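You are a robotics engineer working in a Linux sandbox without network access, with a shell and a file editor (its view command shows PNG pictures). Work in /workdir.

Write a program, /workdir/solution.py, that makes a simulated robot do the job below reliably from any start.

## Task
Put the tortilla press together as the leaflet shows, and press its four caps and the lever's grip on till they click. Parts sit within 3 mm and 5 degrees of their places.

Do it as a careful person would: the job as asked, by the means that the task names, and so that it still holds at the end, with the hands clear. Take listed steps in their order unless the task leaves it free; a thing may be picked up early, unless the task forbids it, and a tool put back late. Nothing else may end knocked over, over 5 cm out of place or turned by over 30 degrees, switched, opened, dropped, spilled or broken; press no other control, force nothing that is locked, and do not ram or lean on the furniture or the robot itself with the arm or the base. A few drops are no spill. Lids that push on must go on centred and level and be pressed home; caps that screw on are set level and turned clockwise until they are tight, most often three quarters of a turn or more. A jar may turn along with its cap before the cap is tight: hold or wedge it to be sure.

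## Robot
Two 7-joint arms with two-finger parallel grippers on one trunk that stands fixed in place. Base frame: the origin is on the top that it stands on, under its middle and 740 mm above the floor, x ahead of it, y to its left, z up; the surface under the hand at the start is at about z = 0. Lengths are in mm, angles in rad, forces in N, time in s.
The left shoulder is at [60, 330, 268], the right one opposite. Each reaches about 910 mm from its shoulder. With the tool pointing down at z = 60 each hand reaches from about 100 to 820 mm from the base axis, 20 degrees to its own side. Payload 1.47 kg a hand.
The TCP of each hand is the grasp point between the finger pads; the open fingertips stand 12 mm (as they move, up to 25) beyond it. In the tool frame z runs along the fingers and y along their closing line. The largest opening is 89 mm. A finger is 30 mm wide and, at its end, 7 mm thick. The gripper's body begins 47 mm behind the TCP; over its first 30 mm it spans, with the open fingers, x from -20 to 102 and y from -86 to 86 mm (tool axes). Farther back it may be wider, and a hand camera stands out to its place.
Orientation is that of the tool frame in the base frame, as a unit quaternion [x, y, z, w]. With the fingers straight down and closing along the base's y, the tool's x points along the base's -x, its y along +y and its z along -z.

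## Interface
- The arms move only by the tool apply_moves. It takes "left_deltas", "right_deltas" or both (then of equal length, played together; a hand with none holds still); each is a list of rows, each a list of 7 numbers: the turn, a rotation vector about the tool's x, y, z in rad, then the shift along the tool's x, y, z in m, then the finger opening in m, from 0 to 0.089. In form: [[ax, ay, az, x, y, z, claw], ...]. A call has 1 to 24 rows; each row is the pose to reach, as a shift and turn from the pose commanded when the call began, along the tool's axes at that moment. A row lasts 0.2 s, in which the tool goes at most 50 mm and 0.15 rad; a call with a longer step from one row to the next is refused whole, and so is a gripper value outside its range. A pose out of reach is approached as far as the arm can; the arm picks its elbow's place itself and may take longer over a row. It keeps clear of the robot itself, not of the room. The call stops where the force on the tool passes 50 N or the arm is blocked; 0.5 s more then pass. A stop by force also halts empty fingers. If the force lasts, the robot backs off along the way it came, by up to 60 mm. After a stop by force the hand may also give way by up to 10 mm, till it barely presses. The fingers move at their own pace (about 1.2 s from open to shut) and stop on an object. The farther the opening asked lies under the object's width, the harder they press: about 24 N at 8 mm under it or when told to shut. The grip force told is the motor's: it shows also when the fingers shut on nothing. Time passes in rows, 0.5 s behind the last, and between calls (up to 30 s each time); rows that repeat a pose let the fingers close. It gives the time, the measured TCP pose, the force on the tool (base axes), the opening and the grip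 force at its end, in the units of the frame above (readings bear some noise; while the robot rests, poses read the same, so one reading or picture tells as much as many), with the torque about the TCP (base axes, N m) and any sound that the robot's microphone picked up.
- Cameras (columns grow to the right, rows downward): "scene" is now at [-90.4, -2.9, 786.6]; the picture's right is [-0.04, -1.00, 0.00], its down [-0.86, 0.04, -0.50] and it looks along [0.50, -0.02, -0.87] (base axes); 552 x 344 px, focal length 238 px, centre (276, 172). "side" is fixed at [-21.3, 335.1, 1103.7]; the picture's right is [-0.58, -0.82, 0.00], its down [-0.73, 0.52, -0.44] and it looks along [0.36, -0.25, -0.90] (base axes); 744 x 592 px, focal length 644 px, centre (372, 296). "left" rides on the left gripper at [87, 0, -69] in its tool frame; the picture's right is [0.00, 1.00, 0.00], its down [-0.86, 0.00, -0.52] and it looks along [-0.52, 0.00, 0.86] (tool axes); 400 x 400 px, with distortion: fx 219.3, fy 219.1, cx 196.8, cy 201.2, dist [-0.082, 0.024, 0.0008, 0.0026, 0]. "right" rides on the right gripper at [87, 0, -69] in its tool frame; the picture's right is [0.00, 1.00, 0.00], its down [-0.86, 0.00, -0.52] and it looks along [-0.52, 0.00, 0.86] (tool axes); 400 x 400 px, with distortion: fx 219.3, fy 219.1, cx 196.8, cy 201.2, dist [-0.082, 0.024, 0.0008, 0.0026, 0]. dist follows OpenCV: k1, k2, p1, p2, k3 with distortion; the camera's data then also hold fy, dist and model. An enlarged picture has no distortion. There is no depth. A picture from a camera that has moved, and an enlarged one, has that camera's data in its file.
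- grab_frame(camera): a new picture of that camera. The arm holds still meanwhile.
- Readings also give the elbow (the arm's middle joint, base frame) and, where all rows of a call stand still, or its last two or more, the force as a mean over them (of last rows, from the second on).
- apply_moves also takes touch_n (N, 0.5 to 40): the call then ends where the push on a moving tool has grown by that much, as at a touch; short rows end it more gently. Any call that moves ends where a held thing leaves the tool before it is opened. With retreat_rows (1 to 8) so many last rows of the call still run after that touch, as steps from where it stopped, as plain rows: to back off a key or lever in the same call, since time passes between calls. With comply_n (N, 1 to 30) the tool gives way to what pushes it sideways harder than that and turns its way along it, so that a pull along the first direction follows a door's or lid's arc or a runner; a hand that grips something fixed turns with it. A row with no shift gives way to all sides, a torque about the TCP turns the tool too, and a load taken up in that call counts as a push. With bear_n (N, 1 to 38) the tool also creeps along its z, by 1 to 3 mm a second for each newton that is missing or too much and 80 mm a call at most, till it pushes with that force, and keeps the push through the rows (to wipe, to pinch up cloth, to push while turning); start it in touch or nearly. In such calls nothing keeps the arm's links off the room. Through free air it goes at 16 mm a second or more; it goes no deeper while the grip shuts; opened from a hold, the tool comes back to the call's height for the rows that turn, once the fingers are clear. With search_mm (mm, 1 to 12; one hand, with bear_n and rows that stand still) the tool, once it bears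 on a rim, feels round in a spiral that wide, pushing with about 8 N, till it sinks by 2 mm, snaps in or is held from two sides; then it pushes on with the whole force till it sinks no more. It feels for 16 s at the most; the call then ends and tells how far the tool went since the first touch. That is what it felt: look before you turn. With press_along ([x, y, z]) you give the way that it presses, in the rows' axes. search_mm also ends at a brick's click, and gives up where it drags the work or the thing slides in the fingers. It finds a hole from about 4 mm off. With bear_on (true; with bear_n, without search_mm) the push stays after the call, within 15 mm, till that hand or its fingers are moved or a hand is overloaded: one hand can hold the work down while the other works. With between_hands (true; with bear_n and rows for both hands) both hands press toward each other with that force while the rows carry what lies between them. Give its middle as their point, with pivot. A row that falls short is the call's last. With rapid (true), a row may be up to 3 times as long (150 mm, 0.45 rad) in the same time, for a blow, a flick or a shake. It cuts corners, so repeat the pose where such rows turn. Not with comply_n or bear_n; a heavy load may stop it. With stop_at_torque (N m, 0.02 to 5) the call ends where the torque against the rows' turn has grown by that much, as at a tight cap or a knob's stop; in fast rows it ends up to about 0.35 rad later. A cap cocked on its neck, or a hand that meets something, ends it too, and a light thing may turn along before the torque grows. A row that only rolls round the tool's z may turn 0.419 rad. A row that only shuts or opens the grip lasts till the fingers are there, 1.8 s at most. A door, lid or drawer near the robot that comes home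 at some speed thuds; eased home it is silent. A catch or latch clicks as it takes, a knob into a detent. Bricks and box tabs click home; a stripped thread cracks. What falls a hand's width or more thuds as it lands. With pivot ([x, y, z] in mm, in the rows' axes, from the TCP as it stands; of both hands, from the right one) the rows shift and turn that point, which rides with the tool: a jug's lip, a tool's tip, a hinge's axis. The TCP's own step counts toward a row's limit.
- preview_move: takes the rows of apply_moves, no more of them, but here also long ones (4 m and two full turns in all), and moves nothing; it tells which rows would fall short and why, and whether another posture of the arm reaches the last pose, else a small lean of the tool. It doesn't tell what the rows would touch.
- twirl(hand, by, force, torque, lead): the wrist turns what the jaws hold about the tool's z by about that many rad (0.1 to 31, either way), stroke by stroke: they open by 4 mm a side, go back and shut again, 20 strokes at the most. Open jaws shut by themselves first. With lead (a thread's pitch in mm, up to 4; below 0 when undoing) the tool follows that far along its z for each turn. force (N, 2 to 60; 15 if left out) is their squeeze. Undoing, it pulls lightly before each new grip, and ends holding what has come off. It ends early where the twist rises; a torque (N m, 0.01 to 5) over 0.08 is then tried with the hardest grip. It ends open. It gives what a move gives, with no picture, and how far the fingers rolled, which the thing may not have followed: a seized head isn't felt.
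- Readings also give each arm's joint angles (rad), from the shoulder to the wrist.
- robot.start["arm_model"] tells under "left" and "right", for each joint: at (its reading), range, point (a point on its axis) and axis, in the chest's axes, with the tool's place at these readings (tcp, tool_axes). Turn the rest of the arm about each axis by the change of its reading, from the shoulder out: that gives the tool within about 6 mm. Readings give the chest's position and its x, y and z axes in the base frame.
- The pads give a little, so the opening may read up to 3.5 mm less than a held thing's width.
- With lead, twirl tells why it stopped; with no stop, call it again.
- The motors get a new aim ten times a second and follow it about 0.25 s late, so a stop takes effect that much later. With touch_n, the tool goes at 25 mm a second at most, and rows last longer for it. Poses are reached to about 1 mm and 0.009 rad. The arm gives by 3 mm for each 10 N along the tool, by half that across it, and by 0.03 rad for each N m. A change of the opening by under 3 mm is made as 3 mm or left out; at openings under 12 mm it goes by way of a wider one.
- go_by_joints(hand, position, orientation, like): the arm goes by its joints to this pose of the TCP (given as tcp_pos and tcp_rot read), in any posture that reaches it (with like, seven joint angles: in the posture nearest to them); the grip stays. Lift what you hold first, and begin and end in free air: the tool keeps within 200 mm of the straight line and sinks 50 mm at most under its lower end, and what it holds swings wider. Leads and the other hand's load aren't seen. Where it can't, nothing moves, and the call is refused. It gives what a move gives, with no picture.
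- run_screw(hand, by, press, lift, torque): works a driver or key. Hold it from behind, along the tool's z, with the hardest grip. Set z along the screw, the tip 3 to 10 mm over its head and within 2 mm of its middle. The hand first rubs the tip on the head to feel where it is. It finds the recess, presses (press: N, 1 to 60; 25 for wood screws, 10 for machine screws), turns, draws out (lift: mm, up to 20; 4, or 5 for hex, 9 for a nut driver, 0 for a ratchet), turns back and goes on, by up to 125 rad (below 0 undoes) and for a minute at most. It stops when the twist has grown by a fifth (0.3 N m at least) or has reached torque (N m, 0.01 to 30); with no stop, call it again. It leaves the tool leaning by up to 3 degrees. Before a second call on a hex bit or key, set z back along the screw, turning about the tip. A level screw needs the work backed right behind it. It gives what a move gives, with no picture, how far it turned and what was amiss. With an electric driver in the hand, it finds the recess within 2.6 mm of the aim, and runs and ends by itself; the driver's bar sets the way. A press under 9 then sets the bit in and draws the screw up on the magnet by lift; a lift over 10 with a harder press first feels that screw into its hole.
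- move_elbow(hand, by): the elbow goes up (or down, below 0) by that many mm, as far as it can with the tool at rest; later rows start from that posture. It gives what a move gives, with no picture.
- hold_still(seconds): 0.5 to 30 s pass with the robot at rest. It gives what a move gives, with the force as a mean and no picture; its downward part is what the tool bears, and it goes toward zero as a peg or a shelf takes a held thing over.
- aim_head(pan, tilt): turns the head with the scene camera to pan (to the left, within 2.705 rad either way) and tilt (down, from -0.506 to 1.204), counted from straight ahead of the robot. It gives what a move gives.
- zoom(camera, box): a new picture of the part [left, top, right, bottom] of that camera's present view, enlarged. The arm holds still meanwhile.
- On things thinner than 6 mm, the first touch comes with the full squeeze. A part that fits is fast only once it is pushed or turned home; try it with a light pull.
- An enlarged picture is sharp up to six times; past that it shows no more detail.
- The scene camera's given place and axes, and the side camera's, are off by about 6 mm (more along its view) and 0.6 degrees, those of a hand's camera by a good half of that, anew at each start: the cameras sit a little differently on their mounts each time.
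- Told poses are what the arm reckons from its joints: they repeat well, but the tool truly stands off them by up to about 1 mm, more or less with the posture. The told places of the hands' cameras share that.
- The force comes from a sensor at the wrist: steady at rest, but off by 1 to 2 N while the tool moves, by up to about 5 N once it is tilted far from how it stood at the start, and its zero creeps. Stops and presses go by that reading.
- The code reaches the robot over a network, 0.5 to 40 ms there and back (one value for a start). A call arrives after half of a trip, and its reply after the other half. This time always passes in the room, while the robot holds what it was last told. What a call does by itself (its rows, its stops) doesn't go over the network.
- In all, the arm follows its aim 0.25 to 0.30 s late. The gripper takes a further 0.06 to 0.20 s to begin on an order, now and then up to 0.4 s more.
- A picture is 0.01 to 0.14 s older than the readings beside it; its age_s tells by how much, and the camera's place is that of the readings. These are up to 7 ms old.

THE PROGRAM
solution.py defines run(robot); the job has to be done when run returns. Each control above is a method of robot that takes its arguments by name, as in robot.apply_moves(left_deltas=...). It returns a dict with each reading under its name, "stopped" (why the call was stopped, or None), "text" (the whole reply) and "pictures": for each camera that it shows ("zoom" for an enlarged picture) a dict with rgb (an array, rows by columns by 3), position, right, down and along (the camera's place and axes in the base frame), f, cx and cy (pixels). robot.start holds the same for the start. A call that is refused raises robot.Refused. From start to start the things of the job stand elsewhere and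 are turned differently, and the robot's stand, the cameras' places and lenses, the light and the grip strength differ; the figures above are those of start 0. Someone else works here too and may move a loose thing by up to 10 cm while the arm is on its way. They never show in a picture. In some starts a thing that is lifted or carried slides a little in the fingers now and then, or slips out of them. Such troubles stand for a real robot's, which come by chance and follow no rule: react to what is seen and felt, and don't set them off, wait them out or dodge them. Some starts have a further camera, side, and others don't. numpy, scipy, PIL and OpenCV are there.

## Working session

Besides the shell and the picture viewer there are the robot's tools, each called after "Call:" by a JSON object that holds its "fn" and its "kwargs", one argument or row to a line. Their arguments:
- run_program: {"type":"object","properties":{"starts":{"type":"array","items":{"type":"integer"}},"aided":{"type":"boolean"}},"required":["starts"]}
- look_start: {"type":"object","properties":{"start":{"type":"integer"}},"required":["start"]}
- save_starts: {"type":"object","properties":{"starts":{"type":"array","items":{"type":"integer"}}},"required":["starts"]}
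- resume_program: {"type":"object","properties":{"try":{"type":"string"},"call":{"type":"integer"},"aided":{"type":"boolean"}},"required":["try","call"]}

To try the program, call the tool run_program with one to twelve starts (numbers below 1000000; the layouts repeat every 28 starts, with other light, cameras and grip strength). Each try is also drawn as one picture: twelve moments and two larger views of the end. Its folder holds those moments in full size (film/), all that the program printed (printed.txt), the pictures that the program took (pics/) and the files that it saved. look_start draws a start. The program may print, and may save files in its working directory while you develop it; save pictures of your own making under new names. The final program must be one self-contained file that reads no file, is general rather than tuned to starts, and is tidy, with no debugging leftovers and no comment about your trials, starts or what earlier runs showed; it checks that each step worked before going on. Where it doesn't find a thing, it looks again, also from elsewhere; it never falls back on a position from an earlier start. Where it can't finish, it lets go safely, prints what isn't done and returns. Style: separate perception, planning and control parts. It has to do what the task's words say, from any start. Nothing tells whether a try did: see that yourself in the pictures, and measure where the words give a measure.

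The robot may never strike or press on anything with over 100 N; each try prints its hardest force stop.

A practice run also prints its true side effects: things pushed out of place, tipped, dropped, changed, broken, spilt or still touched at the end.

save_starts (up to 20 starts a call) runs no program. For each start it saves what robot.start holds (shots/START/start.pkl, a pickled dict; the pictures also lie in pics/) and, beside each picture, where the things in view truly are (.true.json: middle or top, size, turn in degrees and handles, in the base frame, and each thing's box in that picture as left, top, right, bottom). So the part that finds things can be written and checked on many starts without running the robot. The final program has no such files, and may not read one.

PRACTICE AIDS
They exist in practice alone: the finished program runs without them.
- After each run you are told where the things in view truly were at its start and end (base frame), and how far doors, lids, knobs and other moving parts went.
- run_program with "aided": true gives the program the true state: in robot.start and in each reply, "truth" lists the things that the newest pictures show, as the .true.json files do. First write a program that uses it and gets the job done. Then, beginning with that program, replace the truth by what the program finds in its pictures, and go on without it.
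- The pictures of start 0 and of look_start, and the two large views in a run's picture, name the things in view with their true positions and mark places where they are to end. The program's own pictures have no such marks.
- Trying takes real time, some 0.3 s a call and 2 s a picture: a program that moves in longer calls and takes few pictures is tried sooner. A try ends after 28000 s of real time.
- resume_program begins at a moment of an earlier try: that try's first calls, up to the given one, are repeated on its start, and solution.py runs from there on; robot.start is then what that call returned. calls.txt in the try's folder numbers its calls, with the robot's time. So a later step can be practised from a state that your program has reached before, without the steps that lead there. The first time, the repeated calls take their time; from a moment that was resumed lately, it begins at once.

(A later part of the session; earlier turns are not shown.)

```bash
cd /workdir && cat src/1_geometry.py
```

```text
"""Puts the tortilla press together as its leaflet shows.

Sections: geometry, perception, planning, control and the job itself.
Lengths are in mm, angles in rad, forces in N; poses are 4 x 4 matrices in the base frame.
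"""
import collections
import contextlib
import copy
import functools
import itertools
import types

import cv2
import numpy as np
from scipy.linalg import block_diag
from scipy.spatial.transform import Rotation

# ======================================================================================
# Geometry: poses, solids and the shapes of the parts
# ======================================================================================

X, Y, Z = np.eye(3)
ORIGIN = np.zeros(3)
rad = np.radians
norm = np.linalg.norm


def rot(vector):
    return cv2.Rodrigues(np.asarray(vector, float))[0]


def rotvec(matrix):
    return Rotation.from_matrix(matrix).as_rotvec()


def unit(vector):
    return vector / norm(vector, axis=-1, keepdims=True)


def angle(a, b):
    return float(np.arccos(np.clip(unit(a) @ unit(b), -1, 1)))


def heading(yaw):
    return np.array([np.cos(yaw), np.sin(yaw), 0.0])


def circle(count):
    return np.arange(count) * 2 * np.pi / count


def pose(position=ORIGIN, rotation=np.eye(3)):
    result = np.eye(4)
    result[:3, :3], result[:3, 3] = rotation, position
    return result


def level(position, yaw=0.0):
    return pose(position, rot(Z * yaw))


def inverse(frame):
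    return pose(-frame[:3, :3].T @ frame[:3, 3], frame[:3, :3].T)


def carry(frame, points):
    """Points given in the frame, told in the frame's parent."""
    return np.asarray(points) @ frame[:3, :3].T + frame[:3, 3]


def shifted(frame, shift):
    return pose(frame[:3, 3] + shift, frame[:3, :3])


def turned(frame, turn, pivot):
    rotation = rot(turn)
    return pose(pivot + rotation @ (frame[:3, 3] - pivot), rotation @ frame[:3, :3])


def between(start, end, share):
    turn = rotvec(end[:3, :3] @ start[:3, :3].T)
    return pose(start[:3, 3] + share * (end[:3, 3] - start[:3, 3]), rot(share * turn) @ start[:3, :3])


def swing(a, b):
    """The shortest turn that takes direction a to direction b."""
    axis = np.cross(a, b)
    if norm(axis) < 1e-9:
        axis = np.cross(a, X if abs(a[0]) < 0.9 else Y)
    return unit(axis) * angle(a, b)


def pointing_down(yaw=0.0, pitch=0.0):
    """A tool orientation; its camera looks toward yaw, and pitch leans the tool that way."""
    return rot(Z * yaw) @ rot(Y * pitch) @ np.diag([-1.0, 1.0, -1.0])


def spread(low, high, step):
    count = max(1, int(round((high - low) / step)))
    return low + (np.arange(count) + 0.5) * (high - low) / count


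def slab_span(low, high, start, rays):
    rays = np.where(np.abs(rays) < 1e-9, 1e-9, rays)
    a, b = (low - start) / rays, (high - start) / rays
    return np.minimum(a, b), np.maximum(a, b)


def signed_distance(excess):
    return norm(np.maximum(excess, 0), axis=1) + np.minimum(excess.max(1), 0)


class Box:
    """A cuboid, given by its ranges along x, y and z."""

    def __init__(self, *ranges):
        self.low, self.high = np.sort(np.array(ranges, float), axis=1).T

    def distance(self, points):
        return signed_distance(np.maximum(self.low - points, points - self.high))

    def span(self, eye, rays, margin):
        """Where rays from the eye enter and leave the solid, in units of their length."""
        enter, leave = slab_span(self.low - margin, self.high + margin, eye, rays)
        return enter.max(1), leave.min(1)

    def surface(self, step):
        ticks = [np.linspace(a, b, 1 + int(np.ceil((b - a) / step))) for a, b in zip(self.low, self.high)]
        points = np.array(list(itertools.product(*ticks)))
        return points[self.distance(points) > -1e-6]

    def edges(self, eye, step):
        """Points on the edges that face the eye, and the edges' directions there."""
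        sides = np.array([self.low, self.high])
        facing = np.array([eye < self.low, eye > self.high])
        for along, a, b in itertools.product(range(3), (0, 1), (0, 1)):
            i, j = (along + 1) % 3, (along + 2) % 3
            if facing[a, i] or facing[b, j]:
                ticks = spread(self.low[along], self.high[along], step)
                points = np.empty((len(ticks), 3))
                points[:, along], points[:, i], points[:, j] = ticks, sides[a, i], sides[b, j]
                yield points, np.broadcast_to(np.eye(3)[along], points.shape)


class Lathe:
    """A convex body of revolution. Its profile lists (radius, height) from the bottom up;
    the rings named in soft are rounded and show only in outline."""

    def __init__(self, profile, at=ORIGIN, axis=Z, soft=()):
        self.radii, self.heights = np.array(profile, float).T
        self.radius, self.soft = self.radii.max(), soft
        self.frame = pose(at, rot(swing(Z, axis)))
        self.into = inverse(self.frame)
        corners = carry(self.frame, [[-self.radius, -self.radius, self.heights[0]],
                                     [self.radius, self.radius, self.heights[-1]]])
        self.low, self.high = corners.min(0), corners.max(0)

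    def distance(self, points):
        x, y, z = carry(self.into, points).T
        along = np.maximum(self.heights[0] - z, z - self.heights[-1])
        return signed_distance(np.c_[np.hypot(x, y) - self.radius, along])

    def span(self, eye, rays, margin):
        eye, rays = carry(self.into, eye), rays @ self.frame[:3, :3]
        if self.heights[-1] - self.heights[0] < 1e-6:
            return np.ones(len(rays)), np.zeros(len(rays))
        a, b = (rays[:, :2] ** 2).sum(1) + 1e-12, rays[:, :2] @ eye[:2]
        square = b * b - a * (eye[:2] @ eye[:2] - (self.radius + margin) ** 2)
        root = np.sqrt(np.maximum(square, 0))
        enter, leave = slab_span(self.heights[0] - margin, self.heights[-1] + margin, eye[2], rays[:, 2])
        return np.maximum(enter, (-b - root) / a), np.where(square > 0, np.minimum(leave, (root - b) / a), -1)

    def surface(self, step):
        low, high = self.heights[0], self.heights[-1]
        turns = circle(max(12, int(2 * np.pi * self.radius / step)))
        return carry(self.frame, [heading(turn) * self.radius + Z * height for turn in turns
                                  for height in np.linspace(low, high, 1 + int(np.ceil((high - low) / step)))])

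    def edges(self, eye, step):
        for points, directions in self.own_edges(carry(self.into, eye), step):
            yield carry(self.frame, points), directions @ self.frame[:3, :3].T

    def own_edges(self, eye, step):
        radii, heights = self.radii, self.heights
        wider, higher = np.diff(radii), np.diff(heights)
        limit = higher * radii[:-1] + wider * (eye[2] - heights[:-1])
        turns = circle(max(12, int(2 * np.pi * self.radius / step)))
        outward = np.c_[np.cos(turns), np.sin(turns), 0 * turns]
        facing = np.pad(higher[:, None] * (outward @ eye) > limit[:, None], ((1, 1), (0, 0)))
        for ring in np.flatnonzero(radii):
            below, above = facing[ring], facing[ring + 1]
            seen = outward[below != above if ring in self.soft else below | above]
            yield seen * radii[ring] + Z * heights[ring], np.c_[-seen[:, 1], seen[:, 0], seen[:, 2]]
        for band in np.flatnonzero(higher > 2):
            cosine = limit[band] / (higher[band] * np.hypot(*eye[:2]) + 1e-9)
            for side in (-1, 1) if abs(cosine) < 1 else ():
                out = heading(np.arctan2(eye[1], eye[0]) + side * np.arccos(cosine))
                line = out * wider[band] + Z * higher[band]
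                points = out * radii[band] + Z * heights[band] + spread(0, 1, step / norm(line))[:, None] * line
                yield points, np.broadcast_to(unit(line), points.shape)


def rod(radius, low, high, chamfer=0.0, **placing):
    top = [(radius, high - chamfer), (radius - chamfer, high)] if chamfer else [(radius, high)]
    return Lathe([(0, low), (radius, low), *top, (0, high)], soft=(2,) if chamfer else (), **placing)


def bore(radius, at=ORIGIN, axis=Z):
    """The rim of a hole that opens toward axis."""
    return Lathe([(radius, 0), (0, 0)], at, axis)


class Shape:
    """A rigid body made of solids."""

    def __init__(self, *solids):
        self.solids = solids
        self.low = np.min([solid.low for solid in solids], axis=0)
        self.high = np.max([solid.high for solid in solids], axis=0)
        self.bounds = Box(*zip(self.low, self.high))
        self.centre, self.radius = (self.low + self.high) / 2, norm(self.high - self.low) / 2

    def surface(self):
        return np.vstack([solid.surface(max(4.0, self.radius / 12)) for solid in self.solids])


def blocked(solid, eye, points, margin):
    enter, leave = solid.span(eye, points - eye, margin)
    return (enter < leave) & (enter < 1) & (leave > 0)


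class Thing:
    """A shape at a pose."""

    def __init__(self, kind, frame, shape=None):
        self.kind, self.pose, self.shape = kind, frame, shape or SHAPES[kind]

    def at(self, frame):
        return Thing(self.kind, frame, self.shape)

    @property
    def centre(self):
        return carry(self.pose, self.shape.centre)

    @property
    def axis(self):
        return self.pose[:3, 2]

    @property
    def surface(self):
        return carry(self.pose, self.shape.surface)

    def distance(self, points, within=40.0):
        """Signed distances of the points; those over `within` may come out too small."""
        own = carry(inverse(self.pose), points)
        result = self.shape.bounds.distance(own)
        near = result < within
        if near.any():
            result[near] = np.min([solid.distance(own[near]) for solid in self.shape.solids], axis=0)
        return result

    def hides(self, eye, points, margin=-0.2):
        into = inverse(self.pose)
        eye, points = carry(into, eye), carry(into, points)
        if not blocked(self.shape.bounds, eye, points, margin).any():
            return np.zeros(len(points), bool)
        return np.any([blocked(solid, eye, points, margin) for solid in self.shape.solids], axis=0)


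# Places on the base, whose origin lies under the middle of its plate, x toward the tall posts.
SHORT_POSTS = [np.array([-103.0, y, 66.0]) for y in (40, -40)]
TALL_POSTS = [np.array([110.0, y, 98.0]) for y in (30, -30)]
PIN_HOLE = np.array([85.0, 0.0, 30.0])
LEVER_PEG = np.array([-230.0, 0.0, 14.0])
BOARD_TOP = 12.0

SHAPES = {
    "base": Shape(Box((-130, 135), (-85, 85), (3, 30)), Lathe([(0, 30), (72, 30), (71.1, 42), (0, 42)]),
                  bore(4.5, PIN_HOLE),
                  *[rod(12, 30, top[2], 1.4, at=top * [1, 1, 0]) for top in SHORT_POSTS + TALL_POSTS]),
    "leaf": Shape(rod(71.8, 1, 5.3), Box((-109.9, -60.2), (-26.2, 26.2), (0, 8)), Box((70, 92.2), (-9.8, 9.8), (1, 6)),
                  rod(3.5, -50.3, 50.3, at=(-103, 0, 4), axis=Y),
                  *[Box((-44.5, 44.5), (12.3 * side, 15.6 * side), (5.3, 17.6)) for side in (-1, 1)],
                  *[Box((41.3 * side, 44.5 * side), (-12.3, 12.3), (5.3, 17.6)) for side in (-1, 1)]),
    "lever": Shape(Box((-244.7, 8.8), (-10.65, 10.65), (0.7, 13)), Box((-6.7, 6.7), (-16.1, 16.1), (0.7, 13)),
                   rod(3.5, -41, 41, at=(0, 0, 7), axis=Y), rod(3.9, 13, 31.5, 1, at=LEVER_PEG * [1, 1, 0])),
    "block": Shape(Box((-39.8, 39.8), (-10.8, 10.8), (-10.8, 10.8))),
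    "pin": Shape(Lathe([(0, 0), (3, 0), (4, 1.5), (4, 13)]), rod(8, 13, 27, 1)),
    "cap": Shape(Lathe([(0, 0), (15.5, 0), (15.5, 12.4), (13, 14), (0, 14)], soft=(3,)), bore(13.35, axis=-Z)),
    "grip": Shape(Lathe([(0, 0), (13.7, 0), (16, 3), (16, 30), (14.1, 34), (11, 36), (0, 36)], soft=(2, 3, 4, 5)),
                  bore(5.1, axis=-Z)),
    "board": Shape(Box((-160, 160), (-300, 300), (0, BOARD_TOP))),
    "stands": Shape(Box((-130, -100), (-298, -268), (BOARD_TOP, 28)),
                    *[Box((x - 3.5, x + 3.5), (-230, -194), (BOARD_TOP, 20)) for x in (-50, 100)]),
    "leaflet": Shape(Box((0, 1), (-210, 210), (0, 306))),
    "hand": Shape(Box((-27, 27), (-52, 52), (-90, -49)), Box((-37, 37), (-52, 52), (-150, -90)),
                  Box((78, 112), (-13, 13), (-101, -67)), Box((37, 85), (-6, 6), (-130, -90)),
                  Box((-57, -32), (-15, 15), (-124, -84))),
}
LEAFLET_LEAN = rad(30)
ROUND, SMALL, LARGE = ("pin", "cap", "grip"), ("cap", "pin", "block", "grip"), ("leaf", "lever")


def fingertip(opening):
    """How far the fingertips stand beyond the TCP."""
    return float(np.interp(opening, (0, 20, 40, 60, 89), (25, 25, 23.5, 20.5, 12)))


@functools.lru_cache(maxsize=None)
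def finger_shape(opening):
    """The fingers and their links in the tool frame, for a whole number of mm of opening."""
    tip, inner = fingertip(opening), opening / 2
    elbow = np.interp(opening, (0, 20, 40, 60, 89), (52, 62, 71, 78, 87))
    return Shape(*[solid for side in (-1, 1) for solid in (
        Box((-15, 15), side * (inner + np.array([0, 7])), (tip - 40, tip)),
        Box((-8.5, 8.5), side * (inner + np.array([7, 14])), (tip - 45, tip - 9)),
        Box((-14, 14), side * np.array([min(inner, 22) + 4, inner + 18]), (-60, tip - 42)),
        Box((-7, 7), side * np.array([inner + 18, inner + 34]), (-70, tip - 52)),
        Box((-7, 7), side * np.array([inner + 30, elbow]), (-90, tip - 63)))])


def fingers(tool, opening):
    return Thing("fingers", tool, finger_shape(int(round(opening))))
```

```bash
cd /workdir && cat src/2_perception.py
```

```text
# ======================================================================================
# Perception: laying the shapes over the edges in pictures
# ======================================================================================

DIRECTIONS = 12     # edge directions told apart in a coarse search
CHANCE = 0.4        # share of an outline that meets some edge anywhere

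# A tint is the pair log(red / green), log(green / blue). The parts' tints are told less that of the bench's wood.
WOOD_TINT, GREY = np.array([0.15, 0.14]), [(-0.18, -0.22)]
TINTS = {"pin": [(0.05, 0.5)], "cap": [(0.3, 0.2)], "block": [(-0.57, 0.04)], "lever": [(0.5, -0.15), (0.2, -0.2)],
         "grip": GREY, "leaf": GREY, "base": GREY}
LIKE_IN_TINT = {"grip": ("base", "leaf", "lever", "mast", "stands"), "cap": ("lever", "stands")}

BENCH_TOP = Box((20, 660), (-600, 600), (-1, 150))      # the space in which parts are looked for
PLAN_PIXEL = 3.0
# How the large parts lie: the height of the foot, and the height over it and the width of the coloured face.
LYING = {"base": (12, 38, 100), "leaf": (22, 7, 100), "lever": (20, 14, 16)}


class View:
    """An enlarged picture, its camera's pose, and the robot's own parts that stand before it."""

    def __init__(self, picture, frame=None, screens=()):
        axes = np.column_stack([picture[name] for name in ("right", "down", "along")])
        self.pose = pose(picture["position"], rot(rotvec(axes))) if frame is None else frame
        self.rgb, self.screens = np.asarray(picture["rgb"], np.float32), list(screens)
        self.focal, self.middle = picture["f"], np.array([picture["cx"], picture["cy"]]) - 0.5
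        self.size, self.slopes = np.array(self.rgb.shape[1::-1]), slopes(self.rgb, 1.0)

    @property
    def eye(self):
        return self.pose[:3, 3]

    def moved(self, twist):
        """The same picture, with its camera shifted and turned along its own axes."""
        view = copy.copy(self)
        view.pose = self.pose @ pose(twist[:3], rot(twist[3:]))
        return view

    def shrunk(self, shrink):
        return cv2.resize(self.rgb, None, fx=1 / shrink, fy=1 / shrink, interpolation=cv2.INTER_AREA)

    def depth(self, points):
        return (points - self.eye) @ self.pose[:3, 2]

    def project(self, points):
        own = carry(inverse(self.pose), points)
        return self.focal * own[..., :2] / np.maximum(own[..., 2:], 1) + self.middle

    def shows(self, points, border=3):
        pixels = self.project(points)
        return ((pixels > border) & (pixels < self.size - 1 - border)).all(-1)

    def on_level(self, pixels, height):
        """The points at this height that the pixels show."""
        flat = (np.asarray(pixels) - self.middle) / self.focal
        rays = np.concatenate([flat, np.ones_like(flat[..., :1])], -1) @ self.pose[:3, :3].T
        return self.eye + rays * (height - self.eye[2]) / rays[..., 2:]


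def sample(image, pixels):
    pixels = np.asarray(pixels, np.float32)
    return cv2.remap(image, pixels[..., 0], pixels[..., 1], cv2.INTER_LINEAR, borderMode=cv2.BORDER_REPLICATE)


def slopes(rgb, blur):
    """Each colour's slope along the rows and down the columns, in units of the picture's grain."""
    smooth = cv2.GaussianBlur(rgb, (0, 0), blur)
    light = np.sqrt(cv2.GaussianBlur(rgb.mean(2), (0, 0), 6)[..., None] + 15)
    grey = smooth.mean(2, keepdims=True)
    tinted = grey + 2 * (smooth - grey)
    both = np.array([cv2.Sobel(tinted, -1, *order) / light for order in ((1, 0), (0, 1))])
    return both / max(np.median(np.sqrt((both ** 2).sum((0, 3)))), 0.25)


def edge_strength(by_column, by_row, cosine, sine):
    """How much steeper the picture is across a direction than along it."""
    across, along = by_column * cosine + by_row * sine, by_row * cosine - by_column * sine
    return np.sqrt(across ** 2 @ np.ones(3)) - np.sqrt(along ** 2 @ np.ones(3))


def belief(strength):
    square = np.maximum(strength, 0) ** 2
    return square / (square + 4)


class Outline:
    """The points of a thing's edges that a view should show, and the edges' normals in the picture."""

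    def __init__(self, thing, view, others=(), step=1.0):
        self.view, self.step = view, max(step, min(thing.shape.radius / 20, 3.0))
        eye, solids = carry(inverse(thing.pose), view.eye), thing.shape.solids
        edges = [(np.full(len(points), index), points, directions) for index, solid in enumerate(solids)
                 for points, directions in solid.edges(eye, self.step)]
        owner, own, directions = (np.concatenate(column) for column in zip(*edges))
        points = carry(thing.pose, own)
        seen = view.shows(points)
        for index, solid in enumerate(solids):
            seen &= (owner == index) | ~blocked(solid, eye, own, -0.2)
        for screen, margin in [(other, -0.5) for other in others] + [(own_part, 1.5) for own_part in view.screens]:
            seen[seen] = ~screen.hides(view.eye, points[seen], margin)
        self.points, self.pixels = points[seen], view.project(points[seen])
        self.across = unit(np.cross(self.points - view.eye, directions[seen] @ thing.pose[:3, :3].T) + 1e-9)
        normals = self.across @ view.pose[:3, :2]
        self.normals = unit(normals)
        self.mm_per_pixel = view.depth(self.points) / view.focal * norm(normals, axis=1)

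    def find_edges(self, reach):
        """For each point, how many mm off the best edge within reach lies, and the belief in it."""
        if not len(self.points):
            return np.zeros(0), np.zeros(0)
        count = int(np.ceil(reach / np.median(self.mm_per_pixel))) + 1
        ticks = np.arange(-count, count + 1)
        lines = self.pixels[:, None] + ticks[:, None] * self.normals[:, None]
        along = 1.5 * self.normals[:, None, ::-1] * [1, -1]
        by_column, by_row = (sum(sample(slope, lines + side * along) for side in (-1, 0, 1)) / 3
                             for slope in self.view.slopes)
        strength = edge_strength(by_column, by_row, *self.normals.T[:, :, None, None])
        before, here, after = strength[:, :-2], strength[:, 1:-1], strength[:, 2:]
        peaks = np.where((here >= before) & (here > after), np.maximum(here, 0), 0)
        best = np.argmax(np.sqrt(peaks) * np.exp(-(ticks[1:-1] / count) ** 2), axis=1)
        before, here, after, peak = (column[np.arange(len(best)), best] for column in (before, here, after, peaks))
        fraction = np.clip((after - before) / np.maximum(2 * (2 * here - before - after), 1e-6), -0.5, 0.5)
        return (ticks[1:-1][best] + fraction) * self.mm_per_pixel, belief(peak)


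def twist_between(start, end, pivot):
    """The shift of the pivot (a point of the frames) and the turn that lead from start to end."""
    return np.r_[carry(end, pivot) - carry(start, pivot), rotvec(end[:3, :3] @ start[:3, :3].T)]


def twisted(frame, twist, pivot):
    return shifted(turned(frame, twist[3:], carry(frame, pivot)), twist[:3])


def leeway(shifts, turns, axes=np.eye(3)):
    """The covariance of a pose that may be off by these mm along and degrees about the axes."""
    both = np.kron(np.eye(2), axes)
    return both @ np.diag(np.r_[np.broadcast_to(shifts, 3), rad(np.broadcast_to(turns, 3))] ** 2) @ both.T


FREE = leeway(10, 20)
LEVEL = leeway((15, 15, 0.5), (0.2, 0.2, 4))
ABOUT_LEVEL = leeway((15, 15, 10), (0.6, 0.6, 4))
FIXED = leeway(0.001, 0.001)
POSTURE_LEEWAY = leeway(0.3, 0.06)
MOUNT_LEEWAY = leeway((3, 3, 5), 0.5)
FINE = (2.5, 1.5, 1.0, 0.7, 0.7)

Fit = collections.namedtuple("Fit", "thing views share score offsets")
NOTHING = Fit(None, [], 0.0, -np.inf, None)


def narrowing(reach):
    """Reaches for a fit that starts this far off."""
    return (*np.geomspace(reach, 1.5, 2 + int(reach / 2)), *FINE[2:])


def best_of(fits):
    return max(fits, key=lambda found: found.score, default=NOTHING)


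def edge_equations(outline, reach, pivot):
    """The outline's misses, their weights, and how they change with a twist of the thing and of the camera."""
    misses, beliefs = outline.find_edges(reach)
    own, across = carry(inverse(outline.view.pose), outline.points), outline.across @ outline.view.pose[:3, :3]
    by_thing = np.c_[outline.across, np.cross(outline.points - pivot, outline.across)]
    return misses, beliefs ** 2 * outline.step, by_thing, -np.c_[across, np.cross(own, across)]


def robust_step(misses, weights, slope, scale, prior, off):
    """The change that best explains the misses, leaving out those far over the scale."""
    step = np.zeros(len(off))
    for width in scale * np.array([2, 1.5, 1, 1, 1, 1]):
        weighted = slope.T * weights / (1 + ((misses - slope @ step) / width) ** 2) ** 2
        step = np.linalg.solve(weighted @ slope + prior, weighted @ misses - prior @ off)
    return step


def fit(guess, views, unsure=FREE, others=(), reaches=FINE, each_view=POSTURE_LEEWAY, all_views=FIXED, start=None):
    """Moves the guess, from the start if there is one, till its outline lies on the edges in the views.
    The cameras give a little too: each by itself, as the arm's reckoning errs, and all alike, as their mount does."""
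    count, pivot = len(views), guess.shape.centre
    cameras = np.kron(np.eye(count), each_view) + np.kron(np.ones((count, count)), all_views)
    prior = np.linalg.inv(block_diag(unsure, cameras))
    if guess.kind == "lever":       # too slender to show its roll
        prior[3:6, 3:6] += np.outer(guess.pose[:3, 0], guess.pose[:3, 0]) / rad(0.05) ** 2
    thing, moved, offsets = start or guess, views, np.zeros((count, 6))
    for reach in reaches:
        misses, weights, by_thing, by_camera = zip(*[
            edge_equations(Outline(thing, view, others), reach, thing.centre) for view in moved])
        step = robust_step(np.concatenate(misses), np.concatenate(weights),
                           np.c_[np.vstack(by_thing), block_diag(*by_camera)], 0.4 * reach, prior,
                           np.r_[twist_between(guess.pose, thing.pose, pivot), offsets.ravel()])
        thing = thing.at(twisted(thing.pose, step[:6], pivot))
        offsets = offsets + step[6:].reshape(count, 6)
        moved = [view.moved(offset) for view, offset in zip(views, offsets)]
    return Fit(thing, moved, *agreement(thing, moved, others), offsets)


def agreement(thing, views, others=(), within=0.5):
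    """The share of the thing's outline that lies on edges, and by how many mm that beats chance."""
    found = length = 0.0
    for view in views:
        outline = Outline(thing, view, others)
        misses, beliefs = outline.find_edges(1.5 * within)
        found += outline.step * (beliefs * np.exp(-(misses / within) ** 4)).sum()
        length += outline.step * len(beliefs)
    return found / max(length, 20), found - CHANCE * length


def edge_maps(view, shrink):
    """For each direction, the belief in an edge at or beside each pixel of the shrunk picture."""
    by_column, by_row = slopes(view.shrunk(shrink), 0.6)
    maps = [belief(edge_strength(by_column, by_row, np.cos(turn), np.sin(turn)) / 1.5)
            for turn in circle(DIRECTIONS) / 2]
    return np.array([0.3 * own + 0.7 * cv2.dilate(own, np.ones((3, 3))) - CHANCE for own in maps], np.float32)


def match(guesses, views, shifts, grain, others=()):
    """Tries each guess at each of the shifts, with pixels `grain` mm wide.
    Gives the guesses, each at its best shift, and the best of them first."""
    centre, scores = guesses[0].centre, np.zeros((len(guesses), len(shifts)))
    for view in views:
        shrink = max(1.0, round(grain * view.focal / view.depth(centre), 1))
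        moves = np.round((view.project(centre + shifts) - view.project(centre)) / shrink).astype(int)
        pad = np.abs(moves).max() + 1
        maps = np.pad(edge_maps(view, shrink), ((0, 0), (pad, pad), (pad, pad)))
        moves, move_of_shift = np.unique(moves[:, 1] * maps.shape[2] + moves[:, 0], return_inverse=True)
        for index, guess in enumerate(guesses):
            outline = Outline(guess, view, others, grain)
            columns, rows = ((outline.pixels + 0.5) / shrink).astype(int).T + pad
            turns = np.round(np.arctan2(*outline.normals.T[::-1]) / np.pi * DIRECTIONS).astype(int) % DIRECTIONS
            places = np.ravel_multi_index((turns, rows, columns), maps.shape)
            scores[index] += maps.ravel()[places[:, None] + moves].sum(0)[move_of_shift]
    return [guesses[index].at(shifted(guesses[index].pose, shifts[scores[index].argmax()]))
            for index in np.argsort(-scores.max(1))]


def grid(*reaches, step):
    """Shifts along x, y and z, up to the reaches either way."""
    ticks = [np.arange(-round(reach / step), round(reach / step) + 1) * step for reach in reaches]
    return np.stack(np.meshgrid(*ticks), -1).reshape(-1, 3).astype(float)


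@functools.lru_cache(maxsize=None)
def orientations(kind):
    """The ways a part of this kind may lie, closely enough spaced to start a fit from."""
    if kind in ROUND:
        return [rot(heading(turn) * tilt) for tilt in rad(np.arange(0, 181, 15))
                for turn in circle(max(1, int(round(24 * np.sin(tilt)))))]
    leans = [(0, 0), (0, 12), (0, -12), (25, 0), (-25, 0), (45, 0)] if kind == "block" else [(0, 0)]
    yaws = circle(90)[:45] if kind == "block" else circle(120)
    return [rot(Z * yaw) @ rot(Y * rad(pitch)) @ rot(X * rad(roll)) for yaw in yaws for roll, pitch in leans]


def track(guess, views, unsure, others, shifts, **cameras):
    """The best fit of a thing that is turned about as guessed, but may be off by any of the shifts."""
    starts = [guess, *match([guess], views, shifts, 0.8, others)]
    return best_of(fit(guess, views, unsure, others, start=start, **cameras) for start in starts)


def align(guess, views, reach, degrees, others=()):
    """The guess, shifted and turned on its level by up to so much, where it best matches the views."""
    turns = rad(np.arange(-degrees, degrees + 0.1, 0.5))
    guesses = [guess.at(turned(guess.pose, Z * turn, guess.centre)) for turn in turns]
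    return match(guesses, views, grid(reach, reach, 0, step=1.5), 1.5, others)[0]


def recognise(guess, views, others, reach=(16, 16, 12), unsure=FREE, **cameras):
    """The best fit of a thing that lies any way round, with its middle near that of the guess."""
    centre, grain = guess.shape.centre, max(1.0, guess.shape.radius / 45)
    guesses = [guess.at(pose(guess.centre - turn @ centre, turn)) for turn in orientations(guess.kind)]
    unlike, along = [], 2 if guess.kind in ROUND else 0
    for option in match(guesses, views, grid(*reach, step=grain), grain, others)[:40]:
        if len(unlike) < 7 and all(angle(option.pose[:3, along], other.pose[:3, along]) > 0.3 for other in unlike):
            unlike.append(option)
    if grain > 1.5:
        unlike = [align(option, views, 2.5 * grain, 3, others) for option in unlike[:4]]
    starts = [best_of(fit(option, views, unsure, others, narrowing(3), **cameras) for option in [guess] + unlike).thing]
    if guess.kind in ROUND:
        starts.append(starts[0].at(turned(starts[0].pose, np.pi * starts[0].pose[:3, 0], starts[0].centre)))
    shifts = grid(*np.minimum(reach, (5, 5, 3)), step=0.8)
    return best_of(track(start, views, unsure, others, shifts, **cameras) for start in starts)


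def find_in_hand(held, tool, view, others):
    """The best fit of a held part, which may have slid and turned between the pads: a little, or else a lot."""
    guess, axes = held.at(tool @ held.pose), tool[:3, :3]
    unsure = leeway((1.2, 0.3, 3), (0.7, 5, 0.7), axes)

    def starts(degrees, reach):
        guesses = [guess.at(turned(guess.pose, turn * axes[:, 1], carry(tool, 15 * Z)))
                   for turn in rad(np.arange(-degrees, degrees + 1, 2))]
        return match(guesses, [view], grid(*reach, step=0.8) @ axes.T, 0.8, others)[:3]

    fits = [fit(guess, [view], unsure, others, each_view=FIXED, start=start)
            for start in [guess, *starts(30, (10, 0, 14))]]
    if best_of(fits).share < 0.45:
        far = [fit(start, [view], unsure, others, each_view=FIXED) for start in starts(120, (26, 0, 18))]
        fits += [found for found in far if found.share > 0.55]
    return best_of(fits)


def seeing(views, thing):
    return [view for view in views if view.shows(thing.surface).mean() > 0.2]


def from_above(view, height, others=()):
    """The view as it would look from far over the bench, for what lies at this height; the others are painted out."""
    far, columns, rows = 1e5, *((BENCH_TOP.high - BENCH_TOP.low)[:2] / PLAN_PIXEL).astype(int)
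    eye = (BENCH_TOP.low + BENCH_TOP.high) / 2 * [1, 1, 0] + (far + height) * Z
    camera = dict(position=eye, right=X, down=-Y, along=-Z, f=far / PLAN_PIXEL, cx=columns / 2, cy=rows / 2)
    points = View(dict(camera, rgb=np.zeros((rows, columns, 3)))).on_level(np.indices((columns, rows)).T, height)
    beyond = (view.eye + 1.2 * (points - view.eye)).reshape(-1, 3)
    hidden = sum((other.hides(view.eye, beyond, 6) for other in others), np.zeros(len(beyond))) > 0
    rgb = sample(view.rgb, view.project(points)).astype(np.uint8)
    return View(dict(camera, rgb=cv2.inpaint(rgb, hidden.reshape(rows, -1).astype(np.uint8), 3, cv2.INPAINT_TELEA)))


def tints_of(rgb):
    """Each pixel's tint less that of the wood in the picture, and whether it is about as warm as wood."""
    tints = -np.diff(np.log(cv2.GaussianBlur(rgb, (0, 0), 0.7) + 4), axis=2)
    wooden = norm(tints - WOOD_TINT, axis=2) < 0.18
    return tints - (np.median(tints[wooden], axis=0) if wooden.mean() > 0.1 else WOOD_TINT), wooden


def find_board(overview, views):
    """The board is the stretch of its size that is yellower than the bench."""
    plan = from_above(overview, BOARD_TOP)
    tints, wooden = tints_of(plan.rgb)
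    yellower = wooden * np.clip((tints[..., 1] - tints[..., 0] - 0.04) / 0.04, -1, 1)
    size = ((SHAPES["board"].high - SHAPES["board"].low)[:2] / PLAN_PIXEL).astype(int)
    middle = plan.on_level(cv2.minMaxLoc(cv2.blur(yellower, size.tolist()))[3], 0)
    return fit(align(Thing("board", level(middle)), views, 15, 6), views, LEVEL, (), narrowing(4), each_view=FIXED)


def find_leaflet(overview, board):
    """The leaflet leans somewhere behind the board."""
    guesses = [Thing("leaflet", board.pose @ level([185, y, 0], yaw) @ pose(ORIGIN, rot(Y * LEAFLET_LEAN)))
               for y in range(-450, 451, 30) for yaw in rad([-4, -2, 0, 2, 4])]
    start = match(guesses, [overview], grid(28, 16, 0, step=4), 4.0)[0]
    return fit(start, [overview], LEVEL, (), narrowing(6), each_view=FIXED)


def likeness(rgb, kind):
    """How like this kind's colour each pixel is, from 0 to 1."""
    ratios = (tints_of(rgb)[0] @ [1, 1j])[..., None] / (np.array(TINTS[kind]) @ [1, 1j])
    along, aside = ratios.real, ratios.imag
    return (np.clip(2.5 * along - 0.8, 0, 1) * np.exp(-(aside / (0.45 * np.maximum(along, 0.7))) ** 4)).max(-1)


def large_parts(kind, overview, views, others):
    """Fits of the base, the leaf or the lever, lying about level anywhere on the bench: first where its colour
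    shows and then, as metal may mirror any colour, without regard to that."""
    foot, face, width = LYING[kind]
    plan = from_above(overview, foot + face, others)
    shifts = grid(*(BENCH_TOP.high - BENCH_TOP.low)[:2] / 2 - 60, 0, step=6)
    middle = plan.eye * [1, 1, 0] + foot * Z
    points = middle + face * Z + shifts
    colour = cv2.GaussianBlur(likeness(plan.rgb, kind), (0, 0), width / PLAN_PIXEL / 4)
    free = ~np.any([other.hides(overview.eye, points, 15) for other in others], axis=0)
    guesses = [Thing(kind, level(middle, yaw) @ pose(-SHAPES[kind].centre * [1, 1, 0])) for yaw in circle(72)]
    starts = []
    for tried in filter(np.any, (free & (sample(colour, plan.project(points[None]))[0] > 0.4), free)):
        most = len(starts) + 2
        for option in match(guesses, [plan], shifts[tried], 6.0)[:12]:
            if len(starts) < most and seeing(views, option) and all(
                    norm(option.centre - old.centre) > 30 for old in starts):
                starts.append(option)
    unsure = ABOUT_LEVEL if kind == "base" else LEVEL
    for start in starts:
        seen = recognise(start, seeing(views, start), others, (24, 24, 0), unsure, each_view=FIXED)
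        note("large", seen)
        if seen.share > 0.2:
            yield seen


def colour_spots(view, kind):
    """The pixels at which the view shows a patch of this kind's size and colour, each with its plainness."""
    radius, shrink = int(SHAPES[kind].radius * 0.6), max(1.0, 2.0 * view.focal * -view.pose[2, 2] / view.eye[2])
    like = likeness(view.shrunk(shrink), kind)
    plainness = cv2.GaussianBlur(like, (0, 0), radius / 3.5) - cv2.GaussianBlur(like, (0, 0), radius)
    peaks = (plainness == cv2.dilate(plainness, np.ones((radius | 1, radius | 1)))) & (plainness > 0.28)
    return [(plainness[row, column], (np.array([column, row]) + 0.5) * shrink - 0.5)
            for row, column in np.argwhere(peaks[2:-2, 2:-2]) + 2]


def first_landed(points, things, height):
    """The first of the points that lies less than this high over one of the things, or else the last."""
    landed = np.any([thing.distance(points - height * Z) < 0 for thing in things], axis=0)
    return points[landed.argmax() if landed.any() else -1]


def small_parts(kind, views, known, doubted, anywhere=False):
    """Fits of the small parts of this kind that the views show, the plainest first. known() gives the things found
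    so far, and doubted(place) tells where not to look; things of like colour are passed over, unless `anywhere`."""
    shape, spots = SHAPES[kind], []
    height, passed = (shape.high[2] - shape.low[2]) / 2, () if anywhere else LIKE_IN_TINT.get(kind, ())
    for view in views:
        for plainness, pixel in colour_spots(view, kind):
            ray = np.array([view.on_level(pixel, height + under) for under in range(110, -1, -1)])
            spots.append((plainness, view, pixel, first_landed(ray, known(), height)))
    for _, view, pixel, place in sorted(spots, key=lambda spot: -spot[0]):
        alike = [thing for thing in known() if thing.kind in (kind, "leaflet", *passed)]
        behind = view.on_level([pixel], 0)
        if doubted(place) or any(thing.hides(view.eye, behind, 3)[0] for thing in alike + view.screens):
            continue
        guess, reach = Thing(kind, pose(place - shape.centre)), np.array([0.7, 0.7, 0]) * shape.radius
        seen = recognise(guess, [view], known(), reach, leeway((10, 10, 1), 20))
        note("spot", seen)
        apart = all(norm(seen.thing.centre - thing.centre) > 22 for thing in alike)
        if apart and seen.share > (0.45 if kind == "grip" else 0.25):
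            yield seen
```

```bash
cd /workdir && cat src/5_scout.py; cat dev/off.py dev/ed.py
```

```text
# ======================================================================================
# Finding things with the robot's cameras
# ======================================================================================

PATCH = Shape(Box((-110, 110), (-130, 130), (0, 1)))
PATCHES = [(180, -340), (180, 340), (150, -100), (150, 100), (500, -90), (500, 110), (440, -330), (420, 330),
           (330, -80), (330, 100)]
# The shares of its outline that show a part beyond doubt: from afar (only a telling colour does), and from close by.
PLAIN = {"cap": 0.65, "pin": 0.65, "block": 0.65}
BORNE_OUT = {"cap": 0.5, "pin": 0.5, "block": 0.42, "grip": 0.55, "leaf": 0.33, "lever": 0.33}


def note(*words):
    pass


def about(points, margin):
    """The points, and others that lie the margin away from them."""
    return (points[::3, None] + margin * np.array([X, Y, -X, -Y])).reshape(-1, 3)


class Scout:
    """Keeps the bench's model up to date."""

    def __init__(self, link, bench, pilot):
        self.head, self.bench, self.pilot = Head(link), bench, pilot
        self.wanted, self.earlier = {}, []      # in a survey: how many parts to find, and those known before it
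        self.doubted = []                       # places at which a close look did not find what seemed to be there
        self.patches = {Thing("bench", level([x, y, 10]), PATCH): [] for x, y in PATCHES}       # each with its last view

    def views_of(self, arm, thing, count, margin, elevations=(66, 48), taken=(), wanted=None):
        """Pictures of the thing from several sides."""
        self.pilot.park(self.pilot.other(arm))
        arm.grip(WIDE_OPEN)
        options = plan_viewpoints(self.pilot.clearance(arm, thing), thing, elevations)
        views, rays = [], [unit(thing.centre - view.eye) for view in taken]
        for _ in range(min(count + 4, len(options))):
            option = next_viewpoint(options, rays, arm.tool, wanted)
            options = [other for other in options if other is not option]
            with contextlib.suppress(Setback):
                self.pilot.travel(arm, option.tool)
                views.append(arm.look(about(thing.surface, margin)))
                rays.append(option.ray)
            if len(views) == count:
                return views
        raise Setback(f"the {arm.side} camera cannot get at the {thing.kind}")

    def find_furniture(self, overview, views):
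        board = find_board(overview, views)
        leaflet = find_leaflet(overview, board.thing)
        note("furniture", board, leaflet)
        self.bench.board = board.thing
        self.bench.fixed = [Thing("stands", board.thing.pose), leaflet.thing]

    def find_base(self, overview, views):
        found = best_of(large_parts("base", overview, views, self.bench.fixed))
        if not found.thing:
            raise Setback("the base is not to be seen")
        return found.thing

    def calibrate_hand(self, arm):
        """Finds how the arm's camera sits on its mount, and the base's pose, from pictures of the base."""
        base = self.bench.base
        views = self.views_of(arm, base, 4, 20, (72,))
        views += self.views_of(arm, base, 2, 20, (46,), views)
        start = match([base.at(turned(base.pose, Z * turn, base.centre)) for turn in rad(np.arange(-4, 5, 2))],
                      views, grid(27, 27, 0, step=3), 3.0)[0]
        parts = [part.at(start.pose @ part.pose) for part in self.bench.fitted.values()]
        found = fit(start, views, leeway((10, 10, 1), (1, 1, 5)), parts, (10, 8, 6, 4, 3, 2, *FINE),
                    all_views=MOUNT_LEEWAY)
        offset, shares = found.offsets.mean(0), [agreement(found.thing, [view], parts)[0] for view in found.views]
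        note("calibrate", found, offset, np.round(shares, 2).tolist())
        if min(shares) < 0.28:
            raise Setback("the base is not where it seemed to be")
        arm.mount = arm.mount @ pose(offset[:3], rot(offset[3:]))
        self.bench.move_base(found.thing)

    def calibrate(self):
        """Finds the base, and by it how the three cameras sit."""
        overview, views = self.head.look()
        self.find_furniture(overview, views)
        seen = self.find_base(overview, views).pose
        self.bench.base = Thing("base", level([*seen[:2, 3], BOARD_TOP], np.arctan2(seen[1, 0], seen[0, 0])))
        for arm in self.pilot.arms.values():
            self.calibrate_hand(arm)
        self.pilot.park()
        overview, views = self.head.look()
        change = self.bench.base.pose @ inverse(self.find_base(overview, views).pose)
        correction = twist_between(np.eye(4), inverse(overview.pose) @ change @ overview.pose, ORIGIN)
        note("head", correction)
        if norm(correction[:3]) > 40 or norm(correction[3:]) > rad(3):
            raise Setback("the base has moved")
        self.head.correction, self.head.calibrated = correction, True
        overview, views = overview.moved(correction), [view.moved(correction) for view in views]
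        self.find_furniture(overview, views)
        return overview, views

    def follow_base(self, overview, views):
        """Checks that the base stands where it stood, and finds it again if not."""
        base, *parts = self.bench.press()
        others = parts + self.bench.loose
        found = track(base, seeing(views, base), LEVEL, others, grid(8, 8, 0, step=1), each_view=FIXED)
        note("follow base", found, found.thing.centre - base.centre)
        if found.share < 0.5:
            found = best_of([found, *large_parts("base", overview, views, self.bench.fixed)])
        if norm(found.thing.surface - base.surface, axis=1).max() > 2:
            self.bench.move_base(found.thing)
            self.calibrate_hand(self.nearest_arm(found.thing.centre))
            self.pilot.park()

    def survey(self, wanted, hints):
        """Finds the wanted numbers of loose parts from the head. For missing ones the hands look where they were
        last, where the hints lie, and then all over the bench."""
        self.pilot.park()
        if self.head.calibrated:
            overview, views = self.head.look()
            self.follow_base(overview, views)
        else:
            overview, views = self.calibrate()
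        self.wanted, self.earlier = wanted, self.bench.loose
        self.bench.loose = [thing for thing in self.earlier if self.bench.is_on_press(thing)]
        for kind in LARGE:
            self.collect(kind, large_parts(kind, overview, views, self.bench.fixed + self.bench.press()))
        self.collect_small(views)
        for guess in self.earlier + hints:
            if self.lacks(guess.kind) and not self.known_at(guess, self.bench.loose, 22):
                self.confirm(guess)
        for anywhere, patch in itertools.product((False, True), self.patches):
            if any(map(self.lacks, SMALL)):
                self.collect_small(self.patch_views(patch), anywhere)
        if any(map(self.lacks, wanted)):
            self.doubted.clear()

    def nearest_arm(self, place):
        """Of the empty-handed arms, the one on the place's side."""
        free = [arm for arm in self.pilot.arms.values() if not arm.held]
        return min(free, key=lambda arm: norm(parked(arm).tool[:3, 3] - place))

    def patch_views(self, patch):
        """A picture of a stretch of the bench, from another side than the last one; none if it is out of reach."""
        with contextlib.suppress(Setback):
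            arm = self.nearest_arm(patch.centre)
            self.patches[patch] = self.views_of(arm, patch, 1, 50, (75, 55), self.patches[patch])
            return self.patches[patch]
        return []

    def is_doubted(self, place):
        return not self.bench.is_within(place) or any(norm(place - old) < 25 for old in self.doubted)

    def lacks(self, kind):
        return self.wanted[kind] > sum(thing.kind == kind for thing in self.bench.loose)

    @staticmethod
    def known_at(guess, things, within):
        """The thing of the guess's kind that lies about at its place, if there is one."""
        return next((old for old in things if old.kind == guess.kind and norm(old.centre - guess.centre) < within), None)

    def collect(self, kind, finds):
        """Takes the finds onto the bench while parts of their kind are lacking; doubtful ones after a close look."""
        while self.lacks(kind) and (found := next(finds, None)):
            if old := self.known_at(found.thing, self.earlier, 4):
                self.bench.loose.append(old)
            elif found.share > PLAIN.get(kind, 1):
                self.bench.loose.append(found.thing)
            else:
                self.confirm(found.thing)

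    def collect_small(self, views, anywhere=False):
        def known():
            return self.bench.things() + [MAST_FOOT]

        for kind in SMALL:
            self.collect(kind, small_parts(kind, views, known, self.is_doubted, anywhere))

    def confirm(self, guess):
        """Takes the guess onto the bench if a close look bears it out."""
        self.bench.loose.append(guess)
        with contextlib.suppress(Setback):
            self.examine(self.nearest_arm(guess.centre), guess)

    def views_from_both_ways(self, arm, thing, way):
        """Two pictures that look down along and against a level direction."""
        views = []
        for sense in (1, -1):
            views += self.views_of(arm, thing, 1, 32, taken=views, wanted=unit(sense * way * [1, 1, 0] - Z))
        return views

    def inspect(self, arm, guess):
        """The best fit of a loose part in pictures from close by. The lever's height shows only from its sides,
        and which end of a lying part is open only from its ends."""
        others = self.bench.things(guess)
        if guess.kind == "lever":
            views = self.views_from_both_ways(arm, guess, 0.5 * guess.pose[:3, 1])
        else:
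            views = self.views_of(arm, guess, 2, 32)
        found = recognise(guess, views, others, (24, 24, 24) if guess.kind in LARGE else (28, 28, 15))
        note("examine", found)
        if guess.kind in ("cap", "grip") and abs(found.thing.axis[2]) < 0.6 and found.share > 0.3:
            views += self.views_from_both_ways(arm, guess, found.thing.axis)
            found = recognise(found.thing, views, others, (4, 4, 4))
            note("examine ends", found)
        return found

    def examine(self, arm, guess):
        """Puts a close look's finding in the place of the guess, and gives it; or else drops the guess."""
        found = NOTHING
        for looker in (arm, self.pilot.other(arm)):
            with contextlib.suppress(Setback):
                found = found if found.thing or looker.held else self.inspect(looker, guess)
        self.bench.loose.remove(guess)
        if (found.share < BORNE_OUT[guess.kind] or self.bench.is_sunk(found.thing)
                or self.known_at(found.thing, self.bench.loose + self.bench.press(), 10)):
            self.doubted.append(guess.centre)
            raise Setback(f"the {guess.kind} is not to be seen where it seemed to be")
        self.bench.loose.append(found.thing)
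        return found
exec(open('/workdir/dev/sim.py').read().split("if __na"+"me__")[0])
def lv(run,n):
    d=pickle.load(open('/workdir/runs/%s/v%03d.pkl'%(run.split('/')[-1],n),'rb')); return View(d['pic'],d['pose'],[fingers(d['tool'],d['opening'])])
def lh(run,n):
    d=pickle.load(open('/workdir/runs/%s/h%03d.pkl'%(run,n),'rb')); v=[View(p) for p in d]; return v[0],v[1:]
def ls(run,calls=0):
    fs=sorted(glob.glob('/workdir/runs/%s/state*.pkl'%run)); return load_state([f for f in fs if int(f[-8:-4])>=calls][0])
P,L,C,S,J,G=['/workdir/src/%s.py'%n for n in ('2_perception','3_planning','4_control','5_scout','6_job','1_geometry')]
def sub(p, old, new, count=1):
    s=open(p).read(); assert old in s, (p, old[:60]); open(p,'w').write(s.replace(old,new,count))
def between(p, a, b, new):
    s=open(p).read(); i=s.index(a); j=s.index(b,i) if b else len(s); open(p,'w').write(s[:i]+new+s[j:])
```

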